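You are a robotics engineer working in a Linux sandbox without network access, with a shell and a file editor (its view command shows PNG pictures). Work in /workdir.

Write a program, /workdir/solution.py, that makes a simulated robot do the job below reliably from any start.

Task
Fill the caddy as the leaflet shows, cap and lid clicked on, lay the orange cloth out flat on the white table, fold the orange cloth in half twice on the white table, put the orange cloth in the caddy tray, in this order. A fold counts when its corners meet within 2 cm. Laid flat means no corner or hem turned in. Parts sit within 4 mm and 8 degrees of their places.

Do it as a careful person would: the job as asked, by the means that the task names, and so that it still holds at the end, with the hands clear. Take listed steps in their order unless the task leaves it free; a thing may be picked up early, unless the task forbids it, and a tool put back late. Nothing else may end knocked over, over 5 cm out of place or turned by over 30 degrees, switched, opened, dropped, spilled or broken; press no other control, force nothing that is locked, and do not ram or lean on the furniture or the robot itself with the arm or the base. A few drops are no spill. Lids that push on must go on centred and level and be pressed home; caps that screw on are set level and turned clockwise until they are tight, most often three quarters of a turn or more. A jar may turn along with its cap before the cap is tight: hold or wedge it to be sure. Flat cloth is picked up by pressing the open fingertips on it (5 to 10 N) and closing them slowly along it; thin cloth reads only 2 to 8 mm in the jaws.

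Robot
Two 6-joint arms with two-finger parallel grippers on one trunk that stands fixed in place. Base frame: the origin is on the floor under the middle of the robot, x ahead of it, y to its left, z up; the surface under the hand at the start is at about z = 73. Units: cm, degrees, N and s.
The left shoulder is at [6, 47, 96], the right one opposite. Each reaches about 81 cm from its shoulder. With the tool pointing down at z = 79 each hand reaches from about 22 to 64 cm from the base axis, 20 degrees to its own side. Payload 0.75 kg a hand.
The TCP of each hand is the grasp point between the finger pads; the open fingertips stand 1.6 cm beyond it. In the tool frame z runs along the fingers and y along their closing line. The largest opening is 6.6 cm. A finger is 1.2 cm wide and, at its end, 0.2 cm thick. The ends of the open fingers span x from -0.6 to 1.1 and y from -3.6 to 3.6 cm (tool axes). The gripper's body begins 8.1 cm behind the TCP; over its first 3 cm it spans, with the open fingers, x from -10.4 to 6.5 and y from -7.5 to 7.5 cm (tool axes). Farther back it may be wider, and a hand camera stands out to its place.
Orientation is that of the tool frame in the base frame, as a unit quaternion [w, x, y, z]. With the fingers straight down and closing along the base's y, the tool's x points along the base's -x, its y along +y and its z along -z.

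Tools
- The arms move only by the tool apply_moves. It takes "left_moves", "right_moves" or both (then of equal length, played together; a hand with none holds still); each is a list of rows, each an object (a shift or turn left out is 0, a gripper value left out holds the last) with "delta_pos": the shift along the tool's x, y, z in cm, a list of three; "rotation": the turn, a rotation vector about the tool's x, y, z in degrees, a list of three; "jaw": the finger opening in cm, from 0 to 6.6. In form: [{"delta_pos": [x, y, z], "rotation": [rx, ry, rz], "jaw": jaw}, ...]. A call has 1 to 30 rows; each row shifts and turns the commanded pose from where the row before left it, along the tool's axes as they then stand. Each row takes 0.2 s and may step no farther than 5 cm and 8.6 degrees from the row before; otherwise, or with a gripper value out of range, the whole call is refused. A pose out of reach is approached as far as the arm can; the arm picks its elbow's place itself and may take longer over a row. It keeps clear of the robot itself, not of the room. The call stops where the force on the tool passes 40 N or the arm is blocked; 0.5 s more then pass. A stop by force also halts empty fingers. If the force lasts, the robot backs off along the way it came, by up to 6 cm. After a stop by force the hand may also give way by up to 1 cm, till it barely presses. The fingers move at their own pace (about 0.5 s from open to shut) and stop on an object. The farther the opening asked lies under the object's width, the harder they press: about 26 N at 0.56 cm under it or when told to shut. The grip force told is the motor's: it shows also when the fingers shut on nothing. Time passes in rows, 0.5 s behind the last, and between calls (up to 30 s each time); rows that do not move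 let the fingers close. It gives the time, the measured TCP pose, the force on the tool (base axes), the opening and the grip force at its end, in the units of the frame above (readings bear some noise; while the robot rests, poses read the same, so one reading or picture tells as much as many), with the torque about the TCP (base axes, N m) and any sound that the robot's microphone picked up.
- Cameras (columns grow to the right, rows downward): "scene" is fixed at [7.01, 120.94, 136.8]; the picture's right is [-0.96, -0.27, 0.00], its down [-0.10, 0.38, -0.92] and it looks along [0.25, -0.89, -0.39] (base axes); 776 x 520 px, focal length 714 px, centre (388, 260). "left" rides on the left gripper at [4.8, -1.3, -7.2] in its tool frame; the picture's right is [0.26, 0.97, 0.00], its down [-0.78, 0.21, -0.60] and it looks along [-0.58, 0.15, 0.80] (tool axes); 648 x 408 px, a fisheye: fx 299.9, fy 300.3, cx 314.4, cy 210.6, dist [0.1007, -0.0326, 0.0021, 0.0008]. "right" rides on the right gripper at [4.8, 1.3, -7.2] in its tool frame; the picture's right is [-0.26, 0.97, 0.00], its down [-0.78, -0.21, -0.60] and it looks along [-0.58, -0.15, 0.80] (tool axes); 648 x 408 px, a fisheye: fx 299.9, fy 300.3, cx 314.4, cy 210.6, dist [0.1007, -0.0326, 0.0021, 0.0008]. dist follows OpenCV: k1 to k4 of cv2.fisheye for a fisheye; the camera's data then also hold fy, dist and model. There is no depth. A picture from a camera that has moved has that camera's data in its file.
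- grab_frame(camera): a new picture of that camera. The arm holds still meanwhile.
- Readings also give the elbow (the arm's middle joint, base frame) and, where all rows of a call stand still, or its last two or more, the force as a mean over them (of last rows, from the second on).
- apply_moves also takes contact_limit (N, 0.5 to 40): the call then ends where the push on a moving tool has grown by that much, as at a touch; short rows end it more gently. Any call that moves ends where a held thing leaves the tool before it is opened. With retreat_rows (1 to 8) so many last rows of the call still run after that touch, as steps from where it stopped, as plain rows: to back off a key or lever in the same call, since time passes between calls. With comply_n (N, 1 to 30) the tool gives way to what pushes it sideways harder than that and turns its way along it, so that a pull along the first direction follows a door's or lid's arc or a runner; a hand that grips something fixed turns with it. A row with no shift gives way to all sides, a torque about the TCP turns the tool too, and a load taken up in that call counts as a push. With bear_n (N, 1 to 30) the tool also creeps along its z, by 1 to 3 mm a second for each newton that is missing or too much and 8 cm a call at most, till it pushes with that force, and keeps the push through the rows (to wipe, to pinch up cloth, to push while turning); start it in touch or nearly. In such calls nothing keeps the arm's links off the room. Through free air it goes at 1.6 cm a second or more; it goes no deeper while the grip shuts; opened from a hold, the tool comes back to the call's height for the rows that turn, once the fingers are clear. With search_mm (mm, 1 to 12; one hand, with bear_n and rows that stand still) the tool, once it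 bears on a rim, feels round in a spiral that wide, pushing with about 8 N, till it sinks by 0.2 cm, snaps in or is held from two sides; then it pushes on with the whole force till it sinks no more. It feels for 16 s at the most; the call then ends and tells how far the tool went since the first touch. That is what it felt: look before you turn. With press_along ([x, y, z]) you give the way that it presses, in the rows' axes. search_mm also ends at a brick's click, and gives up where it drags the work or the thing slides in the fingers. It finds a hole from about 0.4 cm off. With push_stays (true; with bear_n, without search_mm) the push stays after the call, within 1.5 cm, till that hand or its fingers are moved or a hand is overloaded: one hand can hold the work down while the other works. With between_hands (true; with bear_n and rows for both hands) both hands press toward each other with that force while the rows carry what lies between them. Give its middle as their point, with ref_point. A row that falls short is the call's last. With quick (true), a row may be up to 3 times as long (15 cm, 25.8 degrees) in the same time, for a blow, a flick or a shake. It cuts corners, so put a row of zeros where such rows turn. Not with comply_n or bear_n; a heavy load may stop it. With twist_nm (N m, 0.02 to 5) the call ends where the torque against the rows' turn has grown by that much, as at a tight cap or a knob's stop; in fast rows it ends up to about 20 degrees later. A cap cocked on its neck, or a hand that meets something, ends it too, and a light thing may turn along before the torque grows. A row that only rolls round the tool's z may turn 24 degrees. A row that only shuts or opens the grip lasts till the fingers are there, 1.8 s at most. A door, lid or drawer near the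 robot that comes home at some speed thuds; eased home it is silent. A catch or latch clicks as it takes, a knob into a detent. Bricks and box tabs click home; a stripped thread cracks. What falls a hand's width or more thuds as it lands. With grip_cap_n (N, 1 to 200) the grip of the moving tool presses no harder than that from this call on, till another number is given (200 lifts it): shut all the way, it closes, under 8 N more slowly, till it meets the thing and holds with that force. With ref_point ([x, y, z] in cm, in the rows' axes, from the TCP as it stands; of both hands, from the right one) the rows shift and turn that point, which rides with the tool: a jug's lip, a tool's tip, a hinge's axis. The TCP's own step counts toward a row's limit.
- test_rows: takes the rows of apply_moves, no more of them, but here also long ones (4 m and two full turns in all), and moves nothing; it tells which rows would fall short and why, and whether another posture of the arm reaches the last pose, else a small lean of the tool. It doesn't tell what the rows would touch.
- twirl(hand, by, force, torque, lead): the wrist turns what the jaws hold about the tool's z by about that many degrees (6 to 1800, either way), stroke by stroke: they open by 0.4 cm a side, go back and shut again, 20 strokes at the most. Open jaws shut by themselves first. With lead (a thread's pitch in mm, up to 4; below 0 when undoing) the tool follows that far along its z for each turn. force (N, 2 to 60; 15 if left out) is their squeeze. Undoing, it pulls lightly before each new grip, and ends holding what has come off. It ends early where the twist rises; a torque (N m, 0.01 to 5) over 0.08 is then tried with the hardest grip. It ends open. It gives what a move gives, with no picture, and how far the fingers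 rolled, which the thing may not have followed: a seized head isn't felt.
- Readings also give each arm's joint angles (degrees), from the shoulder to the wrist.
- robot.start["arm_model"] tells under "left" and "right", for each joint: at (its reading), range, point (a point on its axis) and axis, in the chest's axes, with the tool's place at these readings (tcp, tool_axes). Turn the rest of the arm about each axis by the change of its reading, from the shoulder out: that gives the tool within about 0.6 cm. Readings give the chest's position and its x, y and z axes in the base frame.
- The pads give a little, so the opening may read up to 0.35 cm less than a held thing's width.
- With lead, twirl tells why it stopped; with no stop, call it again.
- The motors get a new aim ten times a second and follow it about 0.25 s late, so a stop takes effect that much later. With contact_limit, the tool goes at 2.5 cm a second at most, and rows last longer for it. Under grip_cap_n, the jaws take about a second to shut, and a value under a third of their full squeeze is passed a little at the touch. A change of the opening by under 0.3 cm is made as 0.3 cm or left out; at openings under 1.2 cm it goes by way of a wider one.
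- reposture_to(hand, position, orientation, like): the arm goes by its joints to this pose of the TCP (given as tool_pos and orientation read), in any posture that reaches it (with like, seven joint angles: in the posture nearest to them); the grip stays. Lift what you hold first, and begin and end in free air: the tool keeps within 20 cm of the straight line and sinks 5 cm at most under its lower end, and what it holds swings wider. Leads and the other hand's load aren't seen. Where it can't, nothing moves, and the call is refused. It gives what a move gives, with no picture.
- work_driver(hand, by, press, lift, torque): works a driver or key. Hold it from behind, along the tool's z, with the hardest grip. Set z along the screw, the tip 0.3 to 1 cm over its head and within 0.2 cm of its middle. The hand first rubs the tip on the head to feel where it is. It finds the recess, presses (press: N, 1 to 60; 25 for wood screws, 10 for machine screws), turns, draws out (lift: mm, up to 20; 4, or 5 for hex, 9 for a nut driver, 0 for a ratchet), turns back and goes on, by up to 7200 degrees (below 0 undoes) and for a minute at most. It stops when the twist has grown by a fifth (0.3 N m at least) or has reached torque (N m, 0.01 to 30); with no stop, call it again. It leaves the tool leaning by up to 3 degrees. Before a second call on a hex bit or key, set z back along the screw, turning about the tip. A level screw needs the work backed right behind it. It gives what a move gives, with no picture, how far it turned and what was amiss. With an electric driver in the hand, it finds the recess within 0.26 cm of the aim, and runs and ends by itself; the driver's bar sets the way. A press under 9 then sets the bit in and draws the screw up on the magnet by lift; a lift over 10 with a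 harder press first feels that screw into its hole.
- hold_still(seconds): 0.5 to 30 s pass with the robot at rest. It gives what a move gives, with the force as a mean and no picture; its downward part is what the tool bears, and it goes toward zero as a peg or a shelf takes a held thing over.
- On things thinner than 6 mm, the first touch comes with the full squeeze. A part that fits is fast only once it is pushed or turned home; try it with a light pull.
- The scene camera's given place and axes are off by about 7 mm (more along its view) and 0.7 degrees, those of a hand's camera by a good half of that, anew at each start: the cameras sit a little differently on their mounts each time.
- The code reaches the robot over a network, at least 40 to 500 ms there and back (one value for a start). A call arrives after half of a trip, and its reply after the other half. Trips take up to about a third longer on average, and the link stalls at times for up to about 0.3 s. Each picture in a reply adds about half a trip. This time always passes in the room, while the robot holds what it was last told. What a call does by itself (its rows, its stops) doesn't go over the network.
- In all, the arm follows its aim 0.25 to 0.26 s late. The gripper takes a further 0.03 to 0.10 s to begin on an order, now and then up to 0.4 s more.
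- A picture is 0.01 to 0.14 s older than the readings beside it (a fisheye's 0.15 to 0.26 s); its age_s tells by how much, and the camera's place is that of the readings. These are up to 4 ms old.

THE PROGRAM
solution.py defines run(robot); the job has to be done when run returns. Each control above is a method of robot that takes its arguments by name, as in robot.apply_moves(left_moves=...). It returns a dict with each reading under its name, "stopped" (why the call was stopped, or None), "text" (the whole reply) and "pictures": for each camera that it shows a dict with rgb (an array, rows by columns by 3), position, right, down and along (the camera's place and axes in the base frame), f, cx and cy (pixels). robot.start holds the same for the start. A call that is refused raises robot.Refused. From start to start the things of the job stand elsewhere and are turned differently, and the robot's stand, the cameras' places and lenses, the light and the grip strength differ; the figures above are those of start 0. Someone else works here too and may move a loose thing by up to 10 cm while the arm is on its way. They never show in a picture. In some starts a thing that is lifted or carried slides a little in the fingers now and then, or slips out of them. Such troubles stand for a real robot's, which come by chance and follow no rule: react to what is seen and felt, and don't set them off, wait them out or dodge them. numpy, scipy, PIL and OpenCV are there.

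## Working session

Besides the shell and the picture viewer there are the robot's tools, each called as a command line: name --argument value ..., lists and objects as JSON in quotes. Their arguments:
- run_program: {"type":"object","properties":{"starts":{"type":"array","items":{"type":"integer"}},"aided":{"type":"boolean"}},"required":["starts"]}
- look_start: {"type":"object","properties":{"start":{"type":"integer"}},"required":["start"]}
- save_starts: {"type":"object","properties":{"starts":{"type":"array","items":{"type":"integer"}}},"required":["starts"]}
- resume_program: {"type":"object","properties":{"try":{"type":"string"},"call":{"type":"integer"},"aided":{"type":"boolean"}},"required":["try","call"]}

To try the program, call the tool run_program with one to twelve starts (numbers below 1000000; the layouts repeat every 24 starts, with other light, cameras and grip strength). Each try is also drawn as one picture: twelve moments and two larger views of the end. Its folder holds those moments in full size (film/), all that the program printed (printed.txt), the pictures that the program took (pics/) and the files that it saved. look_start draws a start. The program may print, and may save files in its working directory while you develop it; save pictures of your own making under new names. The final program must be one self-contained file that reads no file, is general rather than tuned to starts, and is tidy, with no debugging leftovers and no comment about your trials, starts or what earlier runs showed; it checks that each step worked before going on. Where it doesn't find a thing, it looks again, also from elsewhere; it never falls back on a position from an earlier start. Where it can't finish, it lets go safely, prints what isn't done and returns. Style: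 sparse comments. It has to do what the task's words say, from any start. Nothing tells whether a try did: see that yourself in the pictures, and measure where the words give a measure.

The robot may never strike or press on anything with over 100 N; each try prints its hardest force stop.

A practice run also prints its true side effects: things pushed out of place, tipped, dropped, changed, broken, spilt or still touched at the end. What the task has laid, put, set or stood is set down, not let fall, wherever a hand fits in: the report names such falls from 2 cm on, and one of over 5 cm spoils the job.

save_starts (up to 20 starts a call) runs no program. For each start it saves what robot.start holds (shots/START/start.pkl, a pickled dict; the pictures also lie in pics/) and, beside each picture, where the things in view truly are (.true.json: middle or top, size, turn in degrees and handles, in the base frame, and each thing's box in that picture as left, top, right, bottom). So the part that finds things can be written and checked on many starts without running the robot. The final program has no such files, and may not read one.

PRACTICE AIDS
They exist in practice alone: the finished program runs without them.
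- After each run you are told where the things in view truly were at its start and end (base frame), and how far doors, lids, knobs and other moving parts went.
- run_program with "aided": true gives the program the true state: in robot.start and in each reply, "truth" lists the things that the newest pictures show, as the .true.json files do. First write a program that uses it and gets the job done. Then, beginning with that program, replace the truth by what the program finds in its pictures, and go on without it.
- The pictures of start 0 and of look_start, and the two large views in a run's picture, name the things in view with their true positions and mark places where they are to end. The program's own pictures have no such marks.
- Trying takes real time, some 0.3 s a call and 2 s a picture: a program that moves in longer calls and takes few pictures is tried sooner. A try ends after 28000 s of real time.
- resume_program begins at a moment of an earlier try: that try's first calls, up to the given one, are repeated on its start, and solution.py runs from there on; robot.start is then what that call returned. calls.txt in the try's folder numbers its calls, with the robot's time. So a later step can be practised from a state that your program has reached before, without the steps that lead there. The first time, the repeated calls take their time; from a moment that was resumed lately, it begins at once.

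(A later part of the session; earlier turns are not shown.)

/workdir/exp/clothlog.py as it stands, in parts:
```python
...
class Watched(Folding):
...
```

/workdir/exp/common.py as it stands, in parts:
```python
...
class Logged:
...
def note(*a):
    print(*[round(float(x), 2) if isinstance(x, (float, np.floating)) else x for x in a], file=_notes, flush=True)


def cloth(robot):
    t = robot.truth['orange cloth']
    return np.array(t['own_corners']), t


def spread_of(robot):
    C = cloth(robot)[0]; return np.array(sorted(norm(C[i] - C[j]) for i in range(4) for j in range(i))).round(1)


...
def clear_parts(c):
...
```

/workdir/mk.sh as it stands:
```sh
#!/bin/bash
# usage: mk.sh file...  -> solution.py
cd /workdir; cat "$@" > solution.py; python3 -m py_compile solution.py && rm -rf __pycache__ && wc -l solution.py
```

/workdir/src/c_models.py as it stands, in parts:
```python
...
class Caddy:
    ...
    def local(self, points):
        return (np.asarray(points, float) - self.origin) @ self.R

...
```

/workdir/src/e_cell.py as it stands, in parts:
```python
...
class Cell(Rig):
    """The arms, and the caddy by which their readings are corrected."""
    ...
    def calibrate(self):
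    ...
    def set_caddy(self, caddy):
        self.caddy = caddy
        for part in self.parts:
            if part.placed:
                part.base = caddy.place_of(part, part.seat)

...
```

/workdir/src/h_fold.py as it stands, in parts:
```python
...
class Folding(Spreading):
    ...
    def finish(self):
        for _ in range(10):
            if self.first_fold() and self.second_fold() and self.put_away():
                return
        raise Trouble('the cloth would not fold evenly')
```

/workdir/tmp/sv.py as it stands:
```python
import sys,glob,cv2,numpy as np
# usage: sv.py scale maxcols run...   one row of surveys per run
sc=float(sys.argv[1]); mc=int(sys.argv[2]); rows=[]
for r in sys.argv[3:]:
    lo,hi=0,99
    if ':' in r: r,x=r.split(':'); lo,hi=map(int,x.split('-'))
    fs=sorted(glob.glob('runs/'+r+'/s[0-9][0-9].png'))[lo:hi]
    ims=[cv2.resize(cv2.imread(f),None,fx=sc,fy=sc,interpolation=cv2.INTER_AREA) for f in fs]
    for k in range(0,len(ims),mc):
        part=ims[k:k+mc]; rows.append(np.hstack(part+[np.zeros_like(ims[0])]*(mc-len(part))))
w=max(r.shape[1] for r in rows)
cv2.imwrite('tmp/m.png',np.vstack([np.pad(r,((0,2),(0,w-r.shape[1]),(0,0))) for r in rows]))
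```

```bash
cd /workdir && grep -l clear_parts exp/*.py; cat exp/j1.py; cat tmp/mock.py | head -70
```

```text
exp/c3.py
exp/c4.py
exp/c5.py
exp/common.py
exp/j1.py


def cloth_job(robot, c, cap):
    w = Watched(c); w.PICS = ('hang', 'down', 'stow'); w.CAP = cap
    while True:
        w.folding = 0
        hems, targets = w.lay_flat(w.first_fold)
        note('FLAT', round(time.time() - robot.t0)); w.folding = 1
        w.turn_over(hems, targets)
        w.doubtful = w.middle[0] - SIDE / 4
        sheet = w.survey(); note('FOLD1', spread_of(robot)[:2])
        if w.folded(sheet, SIDE):
            ok = w.second_fold(sheet)
            w.doubtful = None
            sheet = w.survey(); note('FOLD2', ok, spread_of(robot))
            if w.folded(sheet, SIDE / 2) and time.time() - robot.t0 > 0.5 * cap and w.stow(sheet):
                c.right.go(c.right.viewing(c.caddy.origin, 30, 0), jaw=6.6, rest=1); c.right.look()
                return note('END', c.caddy.local(cloth(robot)[0]).ravel(), spread_of(robot))


def run(robot):
    robot = Logged(robot)
    import traceback
    try:
        c = Cell(robot)
        c.calibrate()
        sh, x = c.fit_note
        note('caddy', c.caddy.origin[:2], c.caddy.yaw, sh, x[3:15].round(1), np.abs(x[15:]).max())
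        clear_parts(c)
        c.fixtures.append((*robot.truth['dust brush']['centre'][:2], 80, 5))
        Hem.PULL1, Folding.PEEL = VARIANT[START]
        note('VARIANT', VARIANT[START])
        cloth_job(robot, c, 1800)
    except Exception:
        note(traceback.format_exc()[-400:])

VARIANT = {s: (k % 2, (1.04, 1.15)[k // 2 % 2]) for k, s in enumerate([0, 2, 3, 4, 5, 7, 8, 9, 16, 17, 21, 36])}
from dev import *
import time
class Mock:
    class Refused(Exception): pass
    def __init__(s):
        s.start=pickle.load(open('shots/3/start.pkl','rb')); s.r={k:v for k,v in s.start.items() if k.startswith(('left_','right_'))}; s.n=0; s.worst={}; s.label=''; s.rows=0
    def apply_moves(s,**kw):
        tr={}
        for side in ('left','right'):
            p=vec(*s.r[side+'_tool_pos']); w,x,y,z=s.r[side+'_orientation']; R=Rotation.from_quat([x,y,z,w]).as_matrix(); arm=getattr(s.cell,side)
            for row in kw.get(side+'_moves',[]):
                assert norm(row.get('delta_pos',[0]))<=5 and norm(row.get('rotation',[0]))<=8.6
                p=p+R@np.array(row.get('delta_pos',[0,0,0.])); R=R@turn(row.get('rotation',[0,0,0.]))
                tr.setdefault(side,[]).append(arm.as_pose(p,R))
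                if 'jaw' in row: assert 0<=row['jaw']<=6.6; s.r[side+'_finger_gap']=max(0.18,row['jaw'])
                if 'bear_n' not in kw:
                    q=arm.as_pose(p,R); o=s.worst.setdefault(s.label,[9,9,0,9]); o[0]=min(o[0],arm.spare(q)); o[1]=min(o[1],clearance(q,s.r[side+'_finger_gap'],s.balls)); o[2]=max(o[2],norm(q[4:]))
                    if clearance(q,s.r[side+'_finger_gap'],s.balls)<-1: print('      NEAR',s.label,s.n,side,q.round(),sys._getframe(2).f_code.co_name,sys._getframe(3).f_code.co_name)
                    if arm.spare(q)<-0.3: print('      REACH',s.label,s.n,side,q.round(),round(arm.spare(q),1))
            if 'bear_n' in kw and side+'_moves' in kw: p[2]+=73-tip_of(arm.as_pose(p,R))[2]; arm.command=(p,R)
            s.r[side+'_tool_pos']=p.tolist(); s.r[side+'_orientation']=np.roll(Rotation.from_matrix(R).as_quat(),1).tolist()
        o=s.worst.setdefault(s.label,[9,9,0,9]); k=max(map(len,tr.values()))
        for a,b in zip(*[tr.get(a.side,[a.now]*k) for a in s.cell.arms]): 
            m=clearance(a,1,hand_balls(b)); o[3]=min(o[3],m)
            if m<0 and len(sys.argv)>2: print('      HIT',s.label,s.n,a.round(),b.round(),round(m,1))
        s.n+=1; s.rows+=max(len(kw.get(k,[])) for k in ('left_moves','right_moves')); return dict(s.r,text='',stopped=None)
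POLY=[None]
def fake(view,points):
    m=np.zeros(points.shape[:2],np.uint8); cv2.fillPoly(m,[np.int32((POLY[0]-Sheet.LOW)[:,::-1]/Sheet.CELL*16)],1,8,4); return np.float32(m)
Sheet.cloth_in=staticmethod(fake); Arm.look=lambda s:None; Arm.SAG=np.zeros(6); Arm.PLAY=np.zeros(6); Cell.find_caddy=lambda *a:None; _d=Sheet.depth; Sheet.depth=lambda s,p:-5 if sys._getframe(2).f_code.co_name=='turn_over' and np.ndim(p)==1 else _d(s,p)
CR=[0]
def creased(s,c,i): CR[0]+=1; return 2.5*(CR[0]%2)
Sheet.creased=creased
def rect(x0,x1,y0,y1): return np.array([(x0,y0),(x1,y0),(x1,y1),(x0,y1)],float)
def setup(tx,ty):
    rb=Mock(); c=Cell(rb); rb.cell=c; c.caddy=Caddy((tx,ty),0)
    for p in c.parts: p.placed=True
    c.set_caddy(c.caddy); front=tx-20.5; back=front+37; left=min(45,ty+68)
    c.fixtures += [(back + 1 + z / 2, y, TABLE + z, 1) for y in np.arange(ty-10, 40, 2) for z in range(0, 27, 2)]
    c.fixtures += [(x, left + 2 + z / 2, TABLE + z, 2) for x in np.arange(front + 12, back, 2) for z in range(0, 8, 2)]+[(tx-15,ty+4,74,2.2)]
    rb.balls=c.obstacles(); w=Folding(c); w.front,w.right_end,w.left_end=front,ty+9.5,left; c.park(*c.arms)
    return rb,c,w
def d(g): return '%s%s y%d s%d p%d'%(type(g).__name__[0],g.arm.side[0],g.stance.q[3],g.stance.skew,g.stance.pitch)
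if __name__=='__main__':
  for tx,ty in ((45.3,-20),(45.3,-40),(50.3,-30)):
    rb,c,w=setup(tx,ty); f=w.front; y=w.centre_for(27); t0=time.time(); print('tray',tx,ty,'y',y)
    G=[]; Handling.note_grasp=lambda s,g,a:G.append(d(g))
    yy=w.centre_for(38)
    for name,poly in (('tri',np.array([(f+24,yy+18.5),(f+24,yy-18.5),(f+5,yy)])),('square',rect(f+2.5,f+29.5,y-13.5,y+13.5)),('side tuck',rect(f+2.5,f+29.5,y-9,y+13.5)),('side tuck r',rect(f+2.5,f+29.5,y-13.5,y+9)))[:int(sys.argv[1])]:
        POLY[0]=poly; rb.label='survey'; S=w.survey(); w.doubtful=f+27; rb.label=name
        g=next((p for p in w.pairs(S,0) if w.plan(p)),None)
        if g is None: print('  ',name,'NO PLAN'); continue
        w.take(g); real=w.holding
        span=norm(g[0].corner-g[1].corner)-3.4; w.holding=lambda gs:norm(c.left.tip-c.right.tip)<span+0.3 or sys._getframe(1).f_code.co_name!='spread' or sys._getframe(1).f_lineno>L0
        import inspect; src,l0=inspect.getsourcelines(Spreading.spread); L0=l0+5
        w.spread(g); w.holding=real; print('  ',name,G,[x.corner.round() for x in g],round(g[0].spin)); G.clear()
    n=f+1.6; Folding.note_step=lambda s,l,*a: print("      ",l,*a) if l=="no wipe" else None; pass
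    POLY[0]=rect(n,n+27,y-13.5,y+13.5); rb.label='survey'; S=w.survey(); rb.label='fold1'; w.tidied=lambda s:s; print('   flat',w.is_flat(S),w.first_fold(),G); G.clear()
    POLY[0]=rect(n,n+13.2,y-13.5,y+13.5); rb.label='slide'
    sl=w.slide; LB=[0]
    def slide(arm,start,goal,yaw,by=0,**k):
        lab=rb.label; rb.label='slide'; sl(arm,start,goal,yaw,by,**k); POLY[0]=POLY[0]-POLY[0].mean(0)+goal; rb.label='fold2' if lab=='slide' else lab; print('    slide',goal,round(yaw),round(by))
    w.slide=slide
    def lb(h): LB[0]+=1; return LB[0]<2
    w.left_behind=lb
    print('   ',w.second_fold(),G); G.clear(); m=POLY[0].mean(0); POLY[0]=rect(m[0]-6.7,m[0]+6.7,m[1],m[1]+13.5)
    rb.label='stow'; w.in_tray=lambda:w.survey(); print('   ',w.put_away(),G)
    print('   ',{k:np.round(v,1).tolist() for k,v in rb.worst.items()},rb.rows,round(time.time()-t0))
```

```bash
cd /workdir && cat > exp/q1.py <<'EOF'


def run(robot):
    robot = Logged(robot)
    import traceback
    try:
        c = Cell(robot)
        c.calibrate()
        sh, x = c.fit_note
        note('caddy', c.caddy.origin[:2], c.caddy.yaw, sh, x[3:15].round(1), np.abs(x[15:]).max())
        clear_parts(c)
        c.fixtures.append((*robot.truth['dust brush']['centre'][:2], 80, 5))
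        for p in c.parts: p.placed = True
        c.set_caddy(c.caddy)
        w = Watched(c); w.CAP = 1700; w.PICS = ('down', 'released', 'stow')
        w.finish()
        note('END', c.caddy.local(cloth(robot)[0]).ravel(), spread_of(robot), round(time.time() - robot.t0))
    except Exception:
        note(traceback.format_exc()[-600:])
EOF
./mk.sh src/[a-i]_*.py exp/common.py exp/clothlog.py exp/q1.py && python tmp/mock.py 0 2>&1 | tail -22 | cut -c1-220
```

```text
2344 solution.py
tray 45.3 -20 y 9.5
   flat True True ['Hl y-89 s0 p0', 'Hr y80 s-10 p28']
    True ['Hl y0 s0 p0', 'Hl y0 s0 p0']
    slide [35.  2.] 0 0
    True ['Hr y0 s0 p0']
    {'': [6.1, 9.0, 1.2, 9.0], 'survey': [1.1, 9.0, 7.0, 9.0], 'fold1': [0.0, -0.5, 29.1, 1.4], 'slide': [1.2, 2.3, 28.5, 9.0], 'stow': [0.2, 2.9, 28.7, 9.0]} 1016 4
tray 45.3 -40 y 1.0
   flat True True ['Hl y-89 s0 p4', 'Hr y90 s0 p20']
    slide [35.58  8.44] 0 0
    True ['Hl y0 s0 p0', 'Hl y0 s0 p0']
    slide [35.  2.] 0 0
    True ['Hr y0 s0 p0']
    {'': [6.1, 9.0, 1.2, 9.0], 'survey': [0.8, 9.0, 17.9, 9.0], 'fold1': [0.8, -0.4, 21.5, 1.3], 'slide': [1.2, 4.6, 12.5, 9.0], 'fold2': [0.7, 2.0, 28.6, 9.0], 'stow': [0.2, 2.4, 28.7, 9.0]} 1094 5
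tray 50.3 -30 y 1.0
   flat True True ['Hl y-89 s0 p28', 'Hr y80 s-10 p24']
    slide [39.17 10.49] 0 0
    True ['Hl y0 s0 p0', 'Hl y0 s0 p0']
    slide [39.3  2. ] 0 0
    True ['Hr y0 s0 p0']
    {'': [6.1, 9.0, 1.2, 9.0], 'survey': [2.2, 9.0, 7.0, 9.0], 'fold1': [0.9, 2.6, 29.1, 1.3], 'slide': [0.2, 9.0, 12.6, 9.0], 'fold2': [0.8, 5.3, 28.7, 9.0], 'stow': [-0.1, 1.9, 28.7, 9.0]} 1094 5
```

run_program --starts '[0,1,2,3,4,5,7,8,9,11,16,21]' --aided true

```text
start 0: the program ran to its end; ended at 553 s after 319 calls; force stops 0; side effects: care spray on the floor; care lid on the floor; picture: runs/056_start0/film.png
truly, at the start (base frame, cm): screen spray middle [31.5, -15.2, 77.8], turned 131.0 degrees; dust brush middle [28.4, -21.0, 79.1], turned -84.0 degrees; putty tin middle [28.5, -33.4, 74.8], turned -22.0 degrees; spray cap middle [34.3, 11.9, 74.5], turned 134.0 degrees; putty lid middle [36.2, -3.2, 73.6], turned 49.0 degrees; orange cloth middle [53.6, 0.9, 74.7], its own corners [[44.5, 8.4, 74.0], [47.2, 2.6, 73.1], [54.4, -11.3, 73.1], [58.9, 3.6, 75.0]], 30% lying open; white table top [56.8, 28.0, 73.0], turned -90.0 degrees; caddy tray top [45.3, -25.0, 73.6], turned -90.0 degrees; brush stand middle [28.4, -21.0, 74.2], turned -84.0 degrees; cleaning caddy middle [48.2, -25.0, 74.8], turned -90.0 degrees; leaflet middle [77.2, -3.2, 86.3], turned -91.0 degrees; green t-shirt middle [50.2, 49.2, 76.5], its own corners (two of the hem, then the upper outer ends) [[52.6, 43.1, 73.1], [47.9, 48.2, 73.1], [51.2, 59.9, 73.1], [54.0, 51.6, 73.1]], the middle of its top edge [52.3, 50.7, 80.7], 17% lying open
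truly, at the end (base frame, cm): screen spray middle [-0.6, -48.8, 1.6], turned -120.0 degrees; dust brush middle [28.4, -21.0, 79.1], turned -84.0 degrees; putty tin middle [28.5, -33.4, 74.8], turned -22.0 degrees; spray cap middle [41.0, 3.9, 74.5], turned -24.0 degrees; orange cloth middle [33.7, 13.6, 73.6], its own corners [[28.8, 21.0, 73.4], [28.5, 19.1, 73.8], [28.7, 21.0, 74.8], [26.8, 19.4, 73.1]], 26% lying open; white table top [56.8, 28.0, 73.0], turned -90.0 degrees; caddy tray top [45.3, -25.0, 73.6], turned -90.0 degrees; brush stand middle [28.4, -21.0, 74.2], turned -84.0 degrees

start 1: the program ran to its end; ended at 339 s after 159 calls; force stops 0; side effects: care spray on the floor; picture: runs/056_start1/film.png
truly, at the start (base frame, cm): screen spray middle [28.9, -20.0, 77.8], turned -38.0 degrees; dust brush middle [32.2, -35.8, 79.1], turned -92.0 degrees; putty tin middle [31.8, -43.1, 74.8], turned -101.0 degrees; spray cap middle [28.8, -10.6, 74.5], turned 57.0 degrees; putty lid middle [41.8, -21.4, 73.6], turned -86.0 degrees; orange cloth middle [54.5, -11.1, 74.5], its own corners [[43.1, -7.2, 73.7], [48.4, -10.7, 73.1], [60.1, -19.0, 73.1], [59.4, -6.1, 74.7]], 30% lying open; white table top [56.8, 18.0, 73.0], turned -90.0 degrees; caddy tray top [45.3, -35.0, 73.6], turned -90.0 degrees; brush stand middle [32.2, -35.8, 74.2], turned -92.0 degrees; cleaning caddy middle [48.2, -35.0, 74.8], turned -90.0 degrees
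truly, at the end (base frame, cm): dust brush middle [32.2, -35.8, 79.1], turned -92.0 degrees; putty tin middle [31.8, -43.1, 74.8], turned -101.0 degrees; spray cap middle [41.4, -11.3, 74.5], turned 40.0 degrees; putty lid middle [41.2, -20.1, 73.6], turned -85.0 degrees; orange cloth middle [42.8, -0.2, 73.6], its own corners [[53.6, 12.6, 75.1], [49.5, -10.1, 73.8], [35.7, -15.8, 73.1], [27.0, 9.8, 73.2]], 77% lying open; white table top [56.8, 18.0, 73.0], turned -90.0 degrees; caddy tray top [45.3, -35.0, 73.6], turned -90.0 degrees; brush stand middle [32.2, -35.8, 74.2], turned -92.0 degrees; green t-shirt middle [50.2, 39.1, 76.5], its own corners (two of the hem, then the upper outer ends) [[52.6, 33.1, 73.1], [47.9, 38.2, 73.1], [51.2, 49.9, 73.1], [54.1, 41.6, 73.1]], the middle of its top edge [52.4, 40.7, 80.7], 17% lying open; cleaning caddy middle [48.2, -35.0, 74.8], turned -90.0 degrees

start 2: the program ran to its end; ended at 457 s after 264 calls; force stops 1, the hardest at 40 N; side effects: care spray on the floor; care lid on the floor; picture: runs/056_start2/film.png
truly, at the start (base frame, cm): screen spray middle [43.1, -11.5, 77.8], turned -151.0 degrees; dust brush middle [33.8, -34.1, 79.1], turned -112.0 degrees; putty tin middle [32.3, -24.2, 74.8], turned 30.0 degrees; spray cap middle [30.9, -12.7, 74.5], turned 98.0 degrees; putty lid middle [40.0, 2.9, 73.6], turned -162.0 degrees; orange cloth middle [57.7, -3.4, 74.9], its own corners [[48.7, 0.8, 73.7], [50.6, -4.4, 73.1], [65.1, -11.0, 73.1], [60.6, 4.2, 73.1]], 24% lying open; white table top [61.8, 23.0, 73.0], turned -90.0 degrees; caddy tray top [50.3, -30.0, 73.6], turned -90.0 degrees; brush stand middle [33.8, -34.1, 74.2], turned -112.0 degrees; cleaning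 caddy middle [53.2, -30.0, 74.8], turned -90.0 degrees
truly, at the end (base frame, cm): dust brush middle [33.8, -34.1, 79.1], turned -112.0 degrees; putty tin middle [32.3, -24.2, 74.8], turned 29.0 degrees; spray cap middle [48.5, -15.6, 74.5], turned -76.0 degrees; orange cloth middle [45.3, -0.5, 73.3], its own corners [[33.2, -14.1, 73.8], [58.9, -11.4, 74.0], [58.4, 13.4, 73.3], [31.3, 12.3, 73.1]], 90% lying open; white table top [61.8, 23.0, 73.0], turned -90.0 degrees; caddy tray top [50.3, -30.0, 73.6], turned -90.0 degrees; cleaning caddy middle [53.2, -30.0, 74.8], turned -90.0 degrees; brush stand middle [33.8, -34.1, 74.2], turned -112.0 degrees

start 3: the program ran to its end; ended at 333 s after 170 calls; force stops 0; side effects: care cap on the floor; picture: runs/056_start3/film.png
truly, at the start (base frame, cm): screen spray middle [38.6, -0.6, 77.8], turned -166.0 degrees; dust brush middle [35.6, -30.5, 79.1], turned -90.0 degrees; putty tin middle [36.0, -37.6, 74.8], turned -133.0 degrees; spray cap middle [44.0, -13.2, 74.5], turned -169.0 degrees; putty lid middle [34.1, -23.5, 73.6], turned 7.0 degrees; orange cloth middle [55.2, -5.3, 75.1], its own corners [[46.6, -1.1, 73.1], [49.5, -5.8, 73.1], [62.3, -12.0, 73.1], [53.9, 0.9, 73.1]], 22% lying open; white table top [61.8, 23.0, 73.0], turned -90.0 degrees; caddy tray top [50.3, -30.0, 73.6], turned -90.0 degrees; brush stand middle [35.6, -30.5, 74.2], turned -90.0 degrees; cleaning caddy middle [53.2, -30.0, 74.8], turned -90.0 degrees
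truly, at the end (base frame, cm): screen spray middle [48.6, 19.0, 74.6], turned -94.0 degrees; dust brush middle [35.6, -30.5, 79.1], turned -90.0 degrees; putty tin middle [36.0, -37.6, 74.8], turned -133.0 degrees; spray cap middle [4.9, -23.5, 1.5], turned -51.0 degrees; putty lid middle [34.1, -23.5, 73.6], turned 7.0 degrees; orange cloth middle [45.0, 0.1, 73.4], its own corners [[31.8, -2.0, 73.1], [32.0, 12.0, 73.9], [57.7, 11.2, 74.3], [58.8, -3.9, 73.1]], 70% lying open; white table top [61.8, 23.0, 73.0], turned -90.0 degrees; caddy tray top [50.3, -30.0, 73.6], turned -90.0 degrees; brush stand middle [35.6, -30.5, 74.2], turned -90.0 degrees; cleaning caddy middle [53.2, -30.0, 74.8], turned -90.0 degrees

start 4: the program ran to its end; ended at 510 s after 295 calls; force stops 0; side effects: care spray on the floor; picture: runs/056_start4/film.png
truly, at the start (base frame, cm): screen spray middle [33.1, -2.9, 77.8], turned 67.0 degrees; dust brush middle [31.0, -20.8, 79.1], turned -72.0 degrees; putty tin middle [29.4, -28.5, 74.8], turned -75.0 degrees; spray cap middle [38.6, 3.6, 74.5], turned 68.0 degrees; putty lid middle [30.3, -11.4, 73.6], turned 38.0 degrees; orange cloth middle [48.9, 9.7, 74.8], its own corners [[38.5, 13.6, 73.6], [43.1, 8.2, 73.1], [56.1, 2.9, 73.1], [51.9, 17.5, 74.5]], 26% lying open; white table top [56.8, 33.0, 73.0], turned -90.0 degrees; caddy tray top [45.3, -20.0, 73.6], turned -90.0 degrees; brush stand middle [31.0, -20.8, 74.2], turned -72.0 degrees; cleaning caddy middle [48.2, -20.0, 74.8], turned -90.0 degrees; leaflet middle [74.0, -4.1, 86.3], turned -90.0 degrees
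truly, at the end (base frame, cm): dust brush middle [31.0, -20.8, 79.1], turned -72.0 degrees; putty tin middle [29.4, -28.5, 74.8], turned -75.0 degrees; spray cap middle [54.7, 6.0, 74.5], turned 58.0 degrees; putty lid middle [31.5, -13.1, 73.6], turned 56.0 degrees; orange cloth middle [34.6, 16.8, 73.4], its own corners [[28.0, 23.1, 73.2], [27.4, 22.9, 73.1], [27.2, 21.7, 73.8], [27.2, 22.0, 73.6]], 27% lying open; white table top [56.8, 33.0, 73.0], turned -90.0 degrees; caddy tray top [45.3, -20.0, 73.6], turned -90.0 degrees; brush stand middle [31.0, -20.8, 74.2], turned -72.0 degrees

start 5: the program ran to its end; ended at 462 s after 253 calls; force stops 0; side effects: care cap on the floor; picture: runs/056_start5/film.png
truly, at the start (base frame, cm): screen spray middle [35.6, -4.5, 77.8], turned 3.0 degrees; dust brush middle [29.7, -16.1, 79.1], turned -90.0 degrees; putty tin middle [29.3, -27.2, 74.8], turned -111.0 degrees; spray cap middle [36.2, 15.4, 74.5], turned -96.0 degrees; putty lid middle [33.2, 5.5, 73.6], turned 2.0 degrees; orange cloth middle [52.7, 2.6, 74.3], its own corners [[44.3, 9.6, 73.2], [45.3, 2.9, 73.1], [56.2, -6.5, 73.1], [57.3, 7.2, 74.5]], 30% lying open; white table top [56.8, 33.0, 73.0], turned -90.0 degrees; caddy tray top [45.3, -20.0, 73.6], turned -90.0 degrees; brush stand middle [29.7, -16.1, 74.2], turned -90.0 degrees; cleaning caddy middle [48.2, -20.0, 74.8], turned -90.0 degrees
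truly, at the end (base frame, cm): screen spray middle [34.3, -10.1, 74.6], turned -5.0 degrees; dust brush middle [29.7, -16.1, 79.1], turned -90.0 degrees; putty tin middle [29.3, -27.2, 74.8], turned -111.0 degrees; spray cap middle [21.0, 15.8, 1.5], turned -113.0 degrees; putty lid middle [30.2, 7.0, 73.6], turned -7.0 degrees; orange cloth middle [41.0, 7.3, 73.4], its own corners [[27.5, 20.9, 73.2], [28.3, -5.5, 73.3], [54.8, -5.1, 73.4], [54.1, 19.0, 74.2]], 91% lying open; white table top [56.8, 33.0, 73.0], turned -90.0 degrees; caddy tray top [45.3, -20.0, 73.6], turned -90.0 degrees; brush stand middle [29.7, -16.1, 74.2], turned -90.0 degrees; cleaning caddy middle [48.2, -20.0, 74.8], turned -90.0 degrees

start 7: the program ran to its end; ended at 524 s after 250 calls; force stops 1, the hardest at 51 N; side effects: care tin on the floor; picture: runs/056_start7/film.png
truly, at the start (base frame, cm): screen spray middle [38.8, -2.5, 77.8], turned 122.0 degrees; dust brush middle [30.2, -44.2, 79.1], turned -100.0 degrees; putty tin middle [34.1, -26.0, 74.8], turned -35.0 degrees; spray cap middle [29.4, -38.5, 74.5], turned 106.0 degrees; putty lid middle [31.4, -15.3, 73.6], turned 161.0 degrees; orange cloth middle [52.0, -16.9, 74.4], its own corners [[41.6, -10.9, 73.6], [46.9, -16.3, 73.1], [56.1, -26.4, 73.1], [56.2, -12.1, 75.6]], 31% lying open; white table top [56.8, 13.0, 73.0], turned -90.0 degrees; caddy tray top [45.3, -40.0, 73.6], turned -90.0 degrees; brush stand middle [30.2, -44.2, 74.2], turned -100.0 degrees; cleaning caddy middle [48.2, -40.0, 74.8], turned -90.0 degrees; green t-shirt middle [50.2, 34.1, 76.5], its own corners (two of the hem, then the upper outer ends) [[52.6, 28.1, 73.1], [47.9, 33.2, 73.1], [51.2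, 44.9, 73.1], [54.1, 36.6, 73.1]], the middle of its top edge [52.4, 35.7, 80.7], 17% lying open
truly, at the end (base frame, cm): dust brush middle [30.2, -44.2, 79.1], turned -100.0 degrees; spray cap middle [29.4, -38.5, 74.5], turned 106.0 degrees; putty lid middle [30.8, -14.5, 73.6], turned 161.0 degrees; orange cloth middle [40.5, 0.8, 73.6], its own corners [[53.4, 13.3, 74.3], [53.2, -12.0, 74.1], [26.9, -12.3, 73.1], [27.8, 14.7, 73.1]], 91% lying open; white table top [56.8, 13.0, 73.0], turned -90.0 degrees; caddy tray top [45.3, -40.0, 73.6], turned -90.0 degrees; green t-shirt middle [50.2, 34.1, 76.5], its own corners (two of the hem, then the upper outer ends) [[52.6, 28.1, 73.1], [47.9, 33.2, 73.1], [51.2, 44.9, 73.1], [54.1, 36.6, 73.1]], the middle of its top edge [52.4, 35.7, 80.7], 17% lying open

start 8: the program ran to its end; ended at 348 s after 187 calls; force stops 0; side effects: care spray on the floor; picture: runs/056_start8/film.png
truly, at the start (base frame, cm): screen spray middle [36.0, -15.1, 77.8], turned -90.0 degrees; dust brush middle [31.0, -26.5, 79.1], turned -110.0 degrees; putty tin middle [29.6, -39.0, 74.8], turned 111.0 degrees; spray cap middle [37.9, -7.1, 74.5], turned 15.0 degrees; putty lid middle [38.1, 3.7, 73.6], turned 43.0 degrees; orange cloth middle [56.6, -7.7, 75.1], its own corners [[50.1, -0.4, 74.7], [52.1, -8.1, 73.1], [61.4, -16.4, 73.1], [57.6, -4.0, 73.0]], 21% lying open; white table top [56.8, 23.0, 73.0], turned -90.0 degrees; caddy tray top [45.3, -30.0, 73.6], turned -90.0 degrees; brush stand middle [31.0, -26.5, 74.2], turned -110.0 degrees; cleaning caddy middle [48.2, -30.0, 74.8], turned -90.0 degrees; leaflet middle [74.5, -11.1, 86.3], turned -84.0 degrees
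truly, at the end (base frame, cm): dust brush middle [31.0, -26.5, 79.1], turned -110.0 degrees; putty tin middle [29.6, -39.0, 74.8], turned 111.0 degrees; orange cloth middle [39.8, 0.7, 73.5], its own corners [[53.0, 14.6, 73.7], [52.6, -11.9, 73.1], [26.9, -13.4, 73.4], [27.1, 13.8, 74.1]], 90% lying open; white table top [56.8, 23.0, 73.0], turned -90.0 degrees; caddy tray top [45.3, -30.0, 73.6], turned -90.0 degrees; brush stand middle [31.0, -26.5, 74.2], turned -110.0 degrees; cleaning caddy middle [48.2, -30.0, 74.8], turned -90.0 degrees

start 9: the program ran to its end; ended at 483 s after 227 calls; force stops 0; side effects: care lid on the floor; picture: runs/056_start9/film.png
truly, at the start (base frame, cm): screen spray middle [31.4, -27.0, 77.8], turned -32.0 degrees; dust brush middle [28.9, -36.9, 79.1], turned -80.0 degrees; putty tin middle [30.3, -44.1, 74.8], turned -168.0 degrees; spray cap middle [33.3, 2.5, 74.5], turned -54.0 degrees; putty lid middle [35.8, -19.7, 73.6], turned -5.0 degrees; orange cloth middle [53.0, -12.6, 75.1], its own corners [[47.0, -4.6, 73.4], [48.3, -11.4, 73.1], [56.7, -22.2, 73.1], [53.6, -8.9, 73.1]], 20% lying open; white table top [56.8, 18.0, 73.0], turned -90.0 degrees; caddy tray top [45.3, -35.0, 73.6], turned -90.0 degrees; brush stand middle [28.9, -36.9, 74.2], turned -80.0 degrees; cleaning caddy middle [48.2, -35.0, 74.8], turned -90.0 degrees; green t-shirt middle [50.2, 39.1, 76.5], its own corners (two of the hem, then the upper outer ends) [[52.6, 33.1, 73.1], [47.9, 38.2, 73.1], [51.2, 49.9, 73.1], [54.1, 41.6, 73.1]], the middle of its top edge [52.4, 40.7, 80.7], 17% lying open
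truly, at the end (base frame, cm): screen spray middle [31.4, -27.0, 77.8], turned -32.0 degrees; dust brush middle [28.9, -36.9, 79.1], turned -80.0 degrees; putty tin middle [30.3, -44.1, 74.8], turned -168.0 degrees; spray cap middle [21.7, 3.0, 6.1], turned -66.0 degrees; orange cloth middle [33.5, 0.6, 73.3], its own corners [[25.9, -12.8, 73.4], [27.7, 14.1, 73.3], [33.6, 14.5, 74.5], [31.9, -12.7, 74.3]], 46% lying open; white table top [56.8, 18.0, 73.0], turned -90.0 degrees; caddy tray top [45.3, -35.0, 73.6], turned -90.0 degrees; brush stand middle [28.9, -36.9, 74.2], turned -80.0 degrees

start 11: the program ran to its end; ended at 324 s after 168 calls; force stops 0; side effects: care tin on the floor; picture: runs/056_start11/film.png
truly, at the start (base frame, cm): screen spray middle [41.9, -11.7, 77.8], turned 42.0 degrees; dust brush middle [29.9, -25.9, 79.1], turned -101.0 degrees; putty tin middle [30.1, -15.5, 74.8], turned 14.0 degrees; spray cap middle [31.5, -33.8, 74.5], turned 32.0 degrees; putty lid middle [31.4, -4.7, 73.6], turned 179.0 degrees; orange cloth middle [54.3, -0.2, 74.7], its own corners [[44.9, 3.7, 73.6], [49.7, 0.3, 73.1], [59.2, -9.5, 73.1], [54.2, 4.9, 74.2]], 24% lying open; white table top [56.8, 28.0, 73.0], turned -90.0 degrees; caddy tray top [45.3, -25.0, 73.6], turned -90.0 degrees; cleaning caddy middle [48.2, -25.0, 74.8], turned -90.0 degrees; brush stand middle [29.9, -25.9, 74.2], turned -101.0 degrees; leaflet middle [74.4, -7.2, 86.3], turned -87.0 degrees
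truly, at the end (base frame, cm): screen spray middle [27.7, -4.4, 74.6], turned -165.0 degrees; dust brush middle [29.9, -25.9, 79.1], turned -101.0 degrees; spray cap middle [31.5, -33.8, 74.5], turned 32.0 degrees; putty lid middle [32.8, -5.5, 73.6], turned 173.0 degrees; orange cloth middle [42.9, 4.1, 73.4], its own corners [[52.7, 12.9, 76.1], [31.4, 18.1, 74.2], [29.5, -8.5, 76.3], [51.5, -8.0, 75.1]], 83% lying open; white table top [56.8, 28.0, 73.0], turned -90.0 degrees; caddy tray top [45.3, -25.0, 73.6], turned -90.0 degrees; brush stand middle [29.9, -25.9, 74.2], turned -101.0 degrees; cleaning caddy middle [48.2, -25.0, 74.8], turned -90.0 degrees

start 16: the program ran to its end; ended at 526 s after 300 calls; force stops 1, the hardest at 40 N; side effects: none; picture: runs/056_start16/film.png
truly, at the start (base frame, cm): screen spray middle [39.3, -8.4, 77.8], turned 169.0 degrees; dust brush middle [29.3, -40.8, 79.1], turned -86.0 degrees; putty tin middle [28.6, -49.4, 74.8], turned 105.0 degrees; spray cap middle [35.4, -26.9, 74.5], turned -126.0 degrees; putty lid middle [33.4, -14.6, 73.6], turned 94.0 degrees; orange cloth middle [52.8, -12.6, 74.7], its own corners [[43.6, -7.6, 73.1], [46.2, -14.8, 73.1], [59.7, -20.9, 73.1], [50.9, -5.0, 73.1]], 25% lying open; white table top [56.8, 13.0, 73.0], turned -90.0 degrees; caddy tray top [45.3, -40.0, 73.6], turned -90.0 degrees; brush stand middle [29.3, -40.8, 74.2], turned -86.0 degrees; cleaning caddy middle [48.2, -40.0, 74.8], turned -90.0 degrees; leaflet middle [74.4, -22.7, 86.3], turned -92.0 degrees
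truly, at the end (base frame, cm): screen spray middle [39.4, -27.5, 74.6], turned 144.0 degrees; dust brush middle [29.3, -40.8, 79.1], turned -86.0 degrees; putty tin middle [28.6, -49.4, 74.8], turned 105.0 degrees; spray cap middle [35.2, -28.5, 74.5], turned -138.0 degrees; putty lid middle [33.9, -16.4, 73.6], turned 21.0 degrees; orange cloth middle [46.2, -39.8, 74.4], its own corners [[39.9, -34.1, 74.9], [42.9, -36.2, 76.6], [39.3, -33.0, 73.9], [45.0, -33.9, 74.5]], 24% lying open; white table top [56.8, 13.0, 73.0], turned -90.0 degrees; caddy tray top [45.3, -40.0, 73.6], turned -90.0 degrees; brush stand middle [29.3, -40.8, 74.2], turned -86.0 degrees; cleaning caddy middle [48.2, -40.0, 74.8], turned -90.0 degrees; green t-shirt middle [50.2, 34.1, 76.5], its own corners (two of the hem, then the upper outer ends) [[52.6, 28.1, 73.1], [47.9, 33.2, 73.1], [51.2, 44.9, 73.1], [54.1, 36.6, 73.1]], the middle of its top edge [52.4, 35.7, 80.7], 17% lying open; folded green t-shirt middle [43.3, 66.2, 76.1], turned -89.0 degrees; folded green t-shirt middle [44.1, 66.7, 74.0], turned -91.0 degrees; leaflet middle [74.4, -22.7, 86.3], turned -92.0 degrees

start 21: the program ran to its end; ended at 407 s after 232 calls; force stops 0; side effects: none; picture: runs/056_start21/film.png
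truly, at the start (base frame, cm): screen spray middle [34.6, -0.1, 77.8], turned -84.0 degrees; dust brush middle [33.3, -26.4, 79.1], turned -104.0 degrees; putty tin middle [34.8, -40.8, 74.8], turned -117.0 degrees; spray cap middle [32.5, -12.5, 74.5], turned 121.0 degrees; putty lid middle [43.0, -12.1, 73.6], turned 110.0 degrees; orange cloth middle [60.8, -4.2, 74.8], its own corners [[52.2, 2.0, 73.1], [57.0, -2.6, 73.1], [68.1, -11.3, 74.8], [60.5, 4.2, 73.1]], 22% lying open; white table top [61.8, 23.0, 73.0], turned -90.0 degrees; caddy tray top [50.3, -30.0, 73.6], turned -90.0 degrees; cleaning caddy middle [53.2, -30.0, 74.8], turned -90.0 degrees; brush stand middle [33.3, -26.4, 74.2], turned -104.0 degrees; leaflet middle [79.0, -15.5, 86.3], turned -86.0 degrees
truly, at the end (base frame, cm): screen spray middle [58.5, 4.2, 74.6], turned 91.0 degrees; dust brush middle [33.3, -26.4, 79.1], turned -104.0 degrees; putty tin middle [34.8, -40.8, 74.8], turned -117.0 degrees; spray cap middle [33.5, -13.0, 74.5], turned 98.0 degrees; putty lid middle [15.0, -15.4, 5.2], turned -79.0 degrees; orange cloth middle [44.0, 0.4, 73.3], its own corners [[30.3, -12.1, 75.1], [56.5, -12.7, 73.9], [54.4, 12.7, 73.6], [32.2, 13.8, 74.2]], 85% lying open; white table top [61.8, 23.0, 73.0], turned -90.0 degrees; caddy tray top [50.3, -30.0, 73.6], turned -90.0 degrees; brush stand middle [33.3, -26.4, 74.2], turned -104.0 degrees; cleaning caddy middle [53.2, -30.0, 74.8], turned -90.0 degrees
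```

```bash
cd /workdir; python tmp/sm.py 056 | cut -c1-700
```

```text
056_start0  |#1[30] 0.30 Pl:0.32 Pr:0.2 T33  |#2[55] 0.51 Pl:0.4 Pr:0.24 T17  |#3[76] 0.73 Hl:0.16 Hr:0.2 T24  |#4[95] 0.92 s1.2  |#5[107] 0.92 s1.2 Hl:0.16 Pr:0.24 T21  |#6[129] 0.80 s1.4 Hl:0.16 Hr:0.2 T24  |#7[148] 0.91 s0.7  |#8[160] 0.91 s1.1 Hl:0.16 Pr:0.24 T21  |#9[178] 0.81 s2.0 Hl:0.2 Hr:0.2 T24  |#10[197] 0.90 s0.9  |#11[209] 0.90 s0.9 Hl:0.2 Hr:0.24  |#12[256] 0.49 Hl:0.24  |#13[319] 0.26
056_start1 !reach !reach  |#1[25] 0.30 SHAKE Pr:0.0 Pr1:0.16  |#2[45] 0.37 Pl:0.18 Pr:0.18 T21  |#3[61] 0.36 Pl:0.21 Pr:0.18 T14  |#4[78] 0.34 Pl:0.83 Pr:0.29 T18  |#5[96] 0.33 Pl:0.18 Pr:0.0 Pr1:0.08 !left T14  |#6[118] 0.22 Pl:0.44 Pr:0.39 T8  |#7[137] 0.29 Pl:0.18 Pr:0.26 T17  |#8[159] 0.77 s2.2
056_start2 !reach !force !reach  |#1[26] 0.24 !reach Pl:0.2 Pr:0.2 T17  |#2[46] 0.43 Pl:0.22 Pr:0.2 T19  |#3[63] 0.85 s0.9  |#4[115] 0.95 s0.9 rp rp Hl:0.86 Hr:0.14 !left  |#5[145] 0.93 s0.8  |#6[165] 0.92 s2.4 Hl:0.25 Pr:0.2 T22  |#7[184] 0.81 s1.9 Pl:0.27 Hr:0.2 T17  |#8[201] 0.69 Hl:0.2 Pr:0.18 T19  |#9[224] 0.71 Hl:0.22 Pr:0.2 T21  |#10[243] 0.69 Hl:0.2 Hr:0.23 T21  |#11[264] 0.90 s1.7
056_start3 !reach !reach !reach  |#1[21] 0.22 Pl:0.14 Pr:0.0 Pr1:0.2 T13  |#2[46] 0.68 !reach Hl:0.2 Pr:0.31 T22  |#3[66] 0.71 rp rp Hl:0.15 Hr:0.15 !left T19  |#4[93] 0.27 !left Pl:0.15 Pr:0.27 !reach T19  |#5[114] 0.53 Pl:0.0 Pr:0.27 Pl1:0.0 Pl2:0.2 T14  |#6[145] 0.61 rp Hl:0.17 Hr:0.2 T15  |#7[170] 0.70
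056_start4 !reach !reach !reach !opped in row 1 (right hand): t !reach  |#1[22] 0.26 Pl:0.3 Pr:0.26 T12  |#2[41] 0.45 Pl:0.22 Pr:0.28 T20  |#3[62] 0.69 rp Hl:0.08 Hr:0.2 T21  |#4[84] 0.78 s1.0 Hl:0.68 Hr:0.86 T24  |#5[108] 0.75 Hl:0.18 Hr:0.2 T23  |#6[132] 0.93 s1.5  |#7[152] 0.93 s1.5 Hl:0.18 Hr:0.16  |#8[197] 0.50  |#9[206] 0.50 Hl:0.22  |#10[295] 0.27
056_start5 !reach  |#1[26] 0.30 Pl:0.0 Pr:0.26 Pl1:0.26 T17  |#2[52] 0.63 rp rp Hl:0.22 Hr:0.18 T19  |#3[86] 0.93 s1.5  |#4[102] 0.93 s1.6 rp rp !reach Hl:0.22 Hr:0.3 T18  |#5[136] 0.92 s2.7  |#6[182] 0.90 s2.1 Hl:0.18 Pr:0.3 T22  |#7[201] 0.89 s1.0  |#8[253] 0.91 s1.6
056_start7 !reach !reach !reach  |#1[25] 0.31 SHAKE Pr:0.19 !force  |#2[38] 0.25 Pl:0.17 Pr:0.2 T21  |#3[57] 0.67 Hl:0.78 Hr:0.19 T21  |#4[78] 0.82 s1.6 rp rp !left !reach Hl:0.15 Hr:0.19 T25  |#5[108] 0.91 s0.7  |#6[127] 0.90 s0.6 NOPLAN  |#7[132] 0.90 s0.6  |#8[144] 0.90 s0.6 NOPLAN  |#9[149] 0.90 s0.6  |#10[161] 0.90 s0.6 rp Hl:0.24 Hr:0.2 T23  |#11[185] 0.90 s0.8  |#12[197] 0.90 s0.8 Hl:0.2 Hr:0.24 T25  |#13[217] 0.92 s1.2  |#14[229] 0.92 s1.2 Hl:0.26 Hr:0.17 T26  |#15[250] 0.91 s1.4
056_start8 !reach !reach !reach  |#1[29] 0.21 Pl:0.32 Pr:0.32 T33  |#2[59] 0.43 Pl:0.94 Pr:0.17 T19  |#3[79] 0.75 Hl:0.17 Hr:0.17 T24  |#4[101] 0.93 s1.8  |#5[114] 0.93 s1.8 Hl:0.21 Hr:0.24 T23  |#6[134] 0.91 s1.1  |#7[147] 0.91 s1.1 Hl:0.24 Hr:0.32 T23  |#8[167] 0.91 s1.4  |#9[187] 0.90 s1.5
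056_start9  |#1[22] 0.20 SHAKE Pr:0.2  |#2[35] 0.32 !left Pl:0.16 Pr:0.47 T19  |#3[57] 0.37 Pl:0.29 Pr:0.16 T21  |#4[75] 0.33 Pl:0.2 Pr:0.18 T22  |#5[92] 0.83 s0.8  |#6[116] 0.85 s3.1 Hl:0.18 Hr:0.18 T24  |#7[136] 0.95 s0.5  |#8[148] 0.95 s0.4 rp Hl:0.16 Hr:0.16  |#9[227] 0.46
056_start11 !reach !reach !reach  |#1[25] 0.24 Pl:0.31 Pr:0.26 T13  |#2[45] 0.48 Pl:0.2 Pr:0.0 Pr1:0.0 !reach Pr2:0.0  |#3[74] 0.48 rp rp Hl:0.22 Hr:0.27 !left T28  |#4[108] 0.31 Pl:0.2 Pr:0.31 T17  |#5[129] 0.60 Pl:0.24 Hr:0.19 T22  |#6[148] 0.81 s3.1 Hl:0.37 Hr:0.24 T19  |#7[168] 0.83 s2.0
056_start16 !reach !reach !force !reach  |#1[25] 0.25 SHAKE Pr:0.26  |#2[37] 0.24 Pl:0.29 Pr:0.15 T22  |#3[57] 0.65 Hl:0.2 Hr:0.2 T23  |#4[78] 0.96 s1.9  |#5[91] 0.96 s1.7 Hl:0.18 Hr:0.2 T24  |#6[112] 0.95 s1.4  |#7[125] 0.95 s1.4 rp Hl:0.22 Hr:0.18  |#8[206] 0.46  |#9[215] 0.46 Hl:0.22  |#10[269] 0.25  |#11[278] 0.25 Hr:0.84 END [-5.97  6.19  1.9  -2.98  4.07  3.6  -6.56  7.29  0.9  -0.87  6.36  1.5 ] [1.6 3.8 4.  5.1 5.5 5.8] 2223
056_start21 !reach !reach !reach !reach !reach  |#1[25] 0.22 !left !reach Pl:0.28 Pr:0.28 T22  |#2[56] 0.36 Pl:0.36 Pr:0.4 T27  |#3[75] 0.40 Pl:0.8 Pr:0.2 T14  |#4[94] 0.73 Hl:0.16 Hr:0.34 T24  |#5[115] 0.82 s3.6 Pl:0.28 Pr:0.24 T20  |#6[133] 0.82 s1.5  |#7[172] 0.82 s1.7 Hl:0.2 Hr:0.18 T23  |#8[195] 0.88 s2.6  |#9[232] 0.85 s2.4
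```

```bash
cd /workdir && python tmp/sv.py 0.85 8 056_start0:4-11 056_start7:5-15 056_start8:4-9 056_start5:3-8; grep -h SURVEY runs/056_start7/notes.txt runs/056_start0/notes.txt runs/056_start8/notes.txt | cut -c1-250 | grep sides | sed -e 's/\[[^]]*\] \[[^]]*\] sides/ sides/' 
```

```text
78 SURVEY 4 area 0.83 open 0.82  sides [23.5 26.6 21.4 26.3] diag [34.4 35. ] stray 1.6 t 759
108 SURVEY 5 area 0.92 open 0.91  sides [25.7 25.4 25.4 26.6] diag [37.1 35.8] stray 0.7 t 1021
127 SURVEY 6 area 0.9 open 0.90  sides [26.  24.7 23.2 26.7] diag [36.5 34.6] stray 0.6 t 1122
132 SURVEY 7 area 0.9 open 0.90  sides [26.  24.5 23.3 26.8] diag [36.6 34.4] stray 0.6 t 1140
144 SURVEY 8 area 0.9 open 0.90  sides [26.  24.7 23.3 26.6] diag [36.6 34.4] stray 0.6 t 1182
149 SURVEY 9 area 0.9 open 0.90  sides [26.  24.7 23.3 26.8] diag [36.6 34.6] stray 0.6 t 1198
161 SURVEY 10 area 0.9 open 0.90  sides [26.  24.7 23.3 26.8] diag [36.6 34.6] stray 0.6 t 1239
185 SURVEY 11 area 0.91 open 0.90  sides [26.  25.5 24.6 25.3] diag [35.9 35.8] stray 0.8 t 1399
197 SURVEY 12 area 0.91 open 0.90  sides [26.  25.6 24.8 25.2] diag [35.9 35.9] stray 0.8 t 1439
217 SURVEY 13 area 0.92 open 0.92  sides [27.  25.5 24.6 26.2] diag [37.  35.9] stray 1.2 t 1579
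229 SURVEY 14 area 0.92 open 0.92  sides [26.9 25.6 24.6 26.1] diag [37.  35.9] stray 1.2 t 1619
250 SURVEY 15 area 0.91 open 0.91  sides [26.4 26.  25.1 25.5] diag [36.2 36.5] stray 1.4 t 1758
95 SURVEY 4 area 0.95 open 0.92  sides [26.5 24.4 25.3 26.8] diag [36.  36.8] stray 1.2 t 841
107 SURVEY 5 area 0.96 open 0.92  sides [26.6 24.3 25.3 26.9] diag [36.  36.9] stray 1.2 t 878
129 SURVEY 6 area 0.83 open 0.80  sides [26.9 19.6 28.  25.5] diag [37.5 33.2] stray 1.4 t 1050
148 SURVEY 7 area 0.95 open 0.91  sides [25.9 25.  25.6 26.6] diag [36.1 36.8] stray 0.7 t 1185
160 SURVEY 8 area 0.95 open 0.91  sides [26.  24.4 25.6 26.5] diag [35.7 36.7] stray 1.1 t 1215
178 SURVEY 9 area 0.85 open 0.81  sides [27.1 19.3 28.1 26.6] diag [38.2 33.1] stray 2.0 t 1341
197 SURVEY 10 area 0.94 open 0.90  sides [25.3 25.3 26.  26.4] diag [36.4 36.4] stray 0.9 t 1519
209 SURVEY 11 area 0.95 open 0.90  sides [25.4 25.3 26.1 26.4] diag [36.5 36.5] stray 0.9 t 1554
101 SURVEY 4 area 0.97 open 0.93  sides [27.  24.4 27.3 27.3] diag [37.5 37.4] stray 1.8 t 1135
114 SURVEY 5 area 0.97 open 0.93  sides [26.9 24.4 27.3 27.2] diag [37.5 37.2] stray 1.8 t 1201
134 SURVEY 6 area 0.95 open 0.91  sides [27.1 24.  26.5 26.4] diag [37.1 36.5] stray 1.1 t 1400
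147 SURVEY 7 area 0.95 open 0.91  sides [27.  24.1 26.3 26.6] diag [37.2 36.4] stray 1.1 t 1462
167 SURVEY 8 area 0.96 open 0.91  sides [27.3 25.2 26.5 26.7] diag [38.3 36.4] stray 1.4 t 1629
187 SURVEY 9 area 0.95 open 0.90  sides [27.1 25.2 26.8 26.3] diag [38.4 36. ] stray 1.5 t 1730
```

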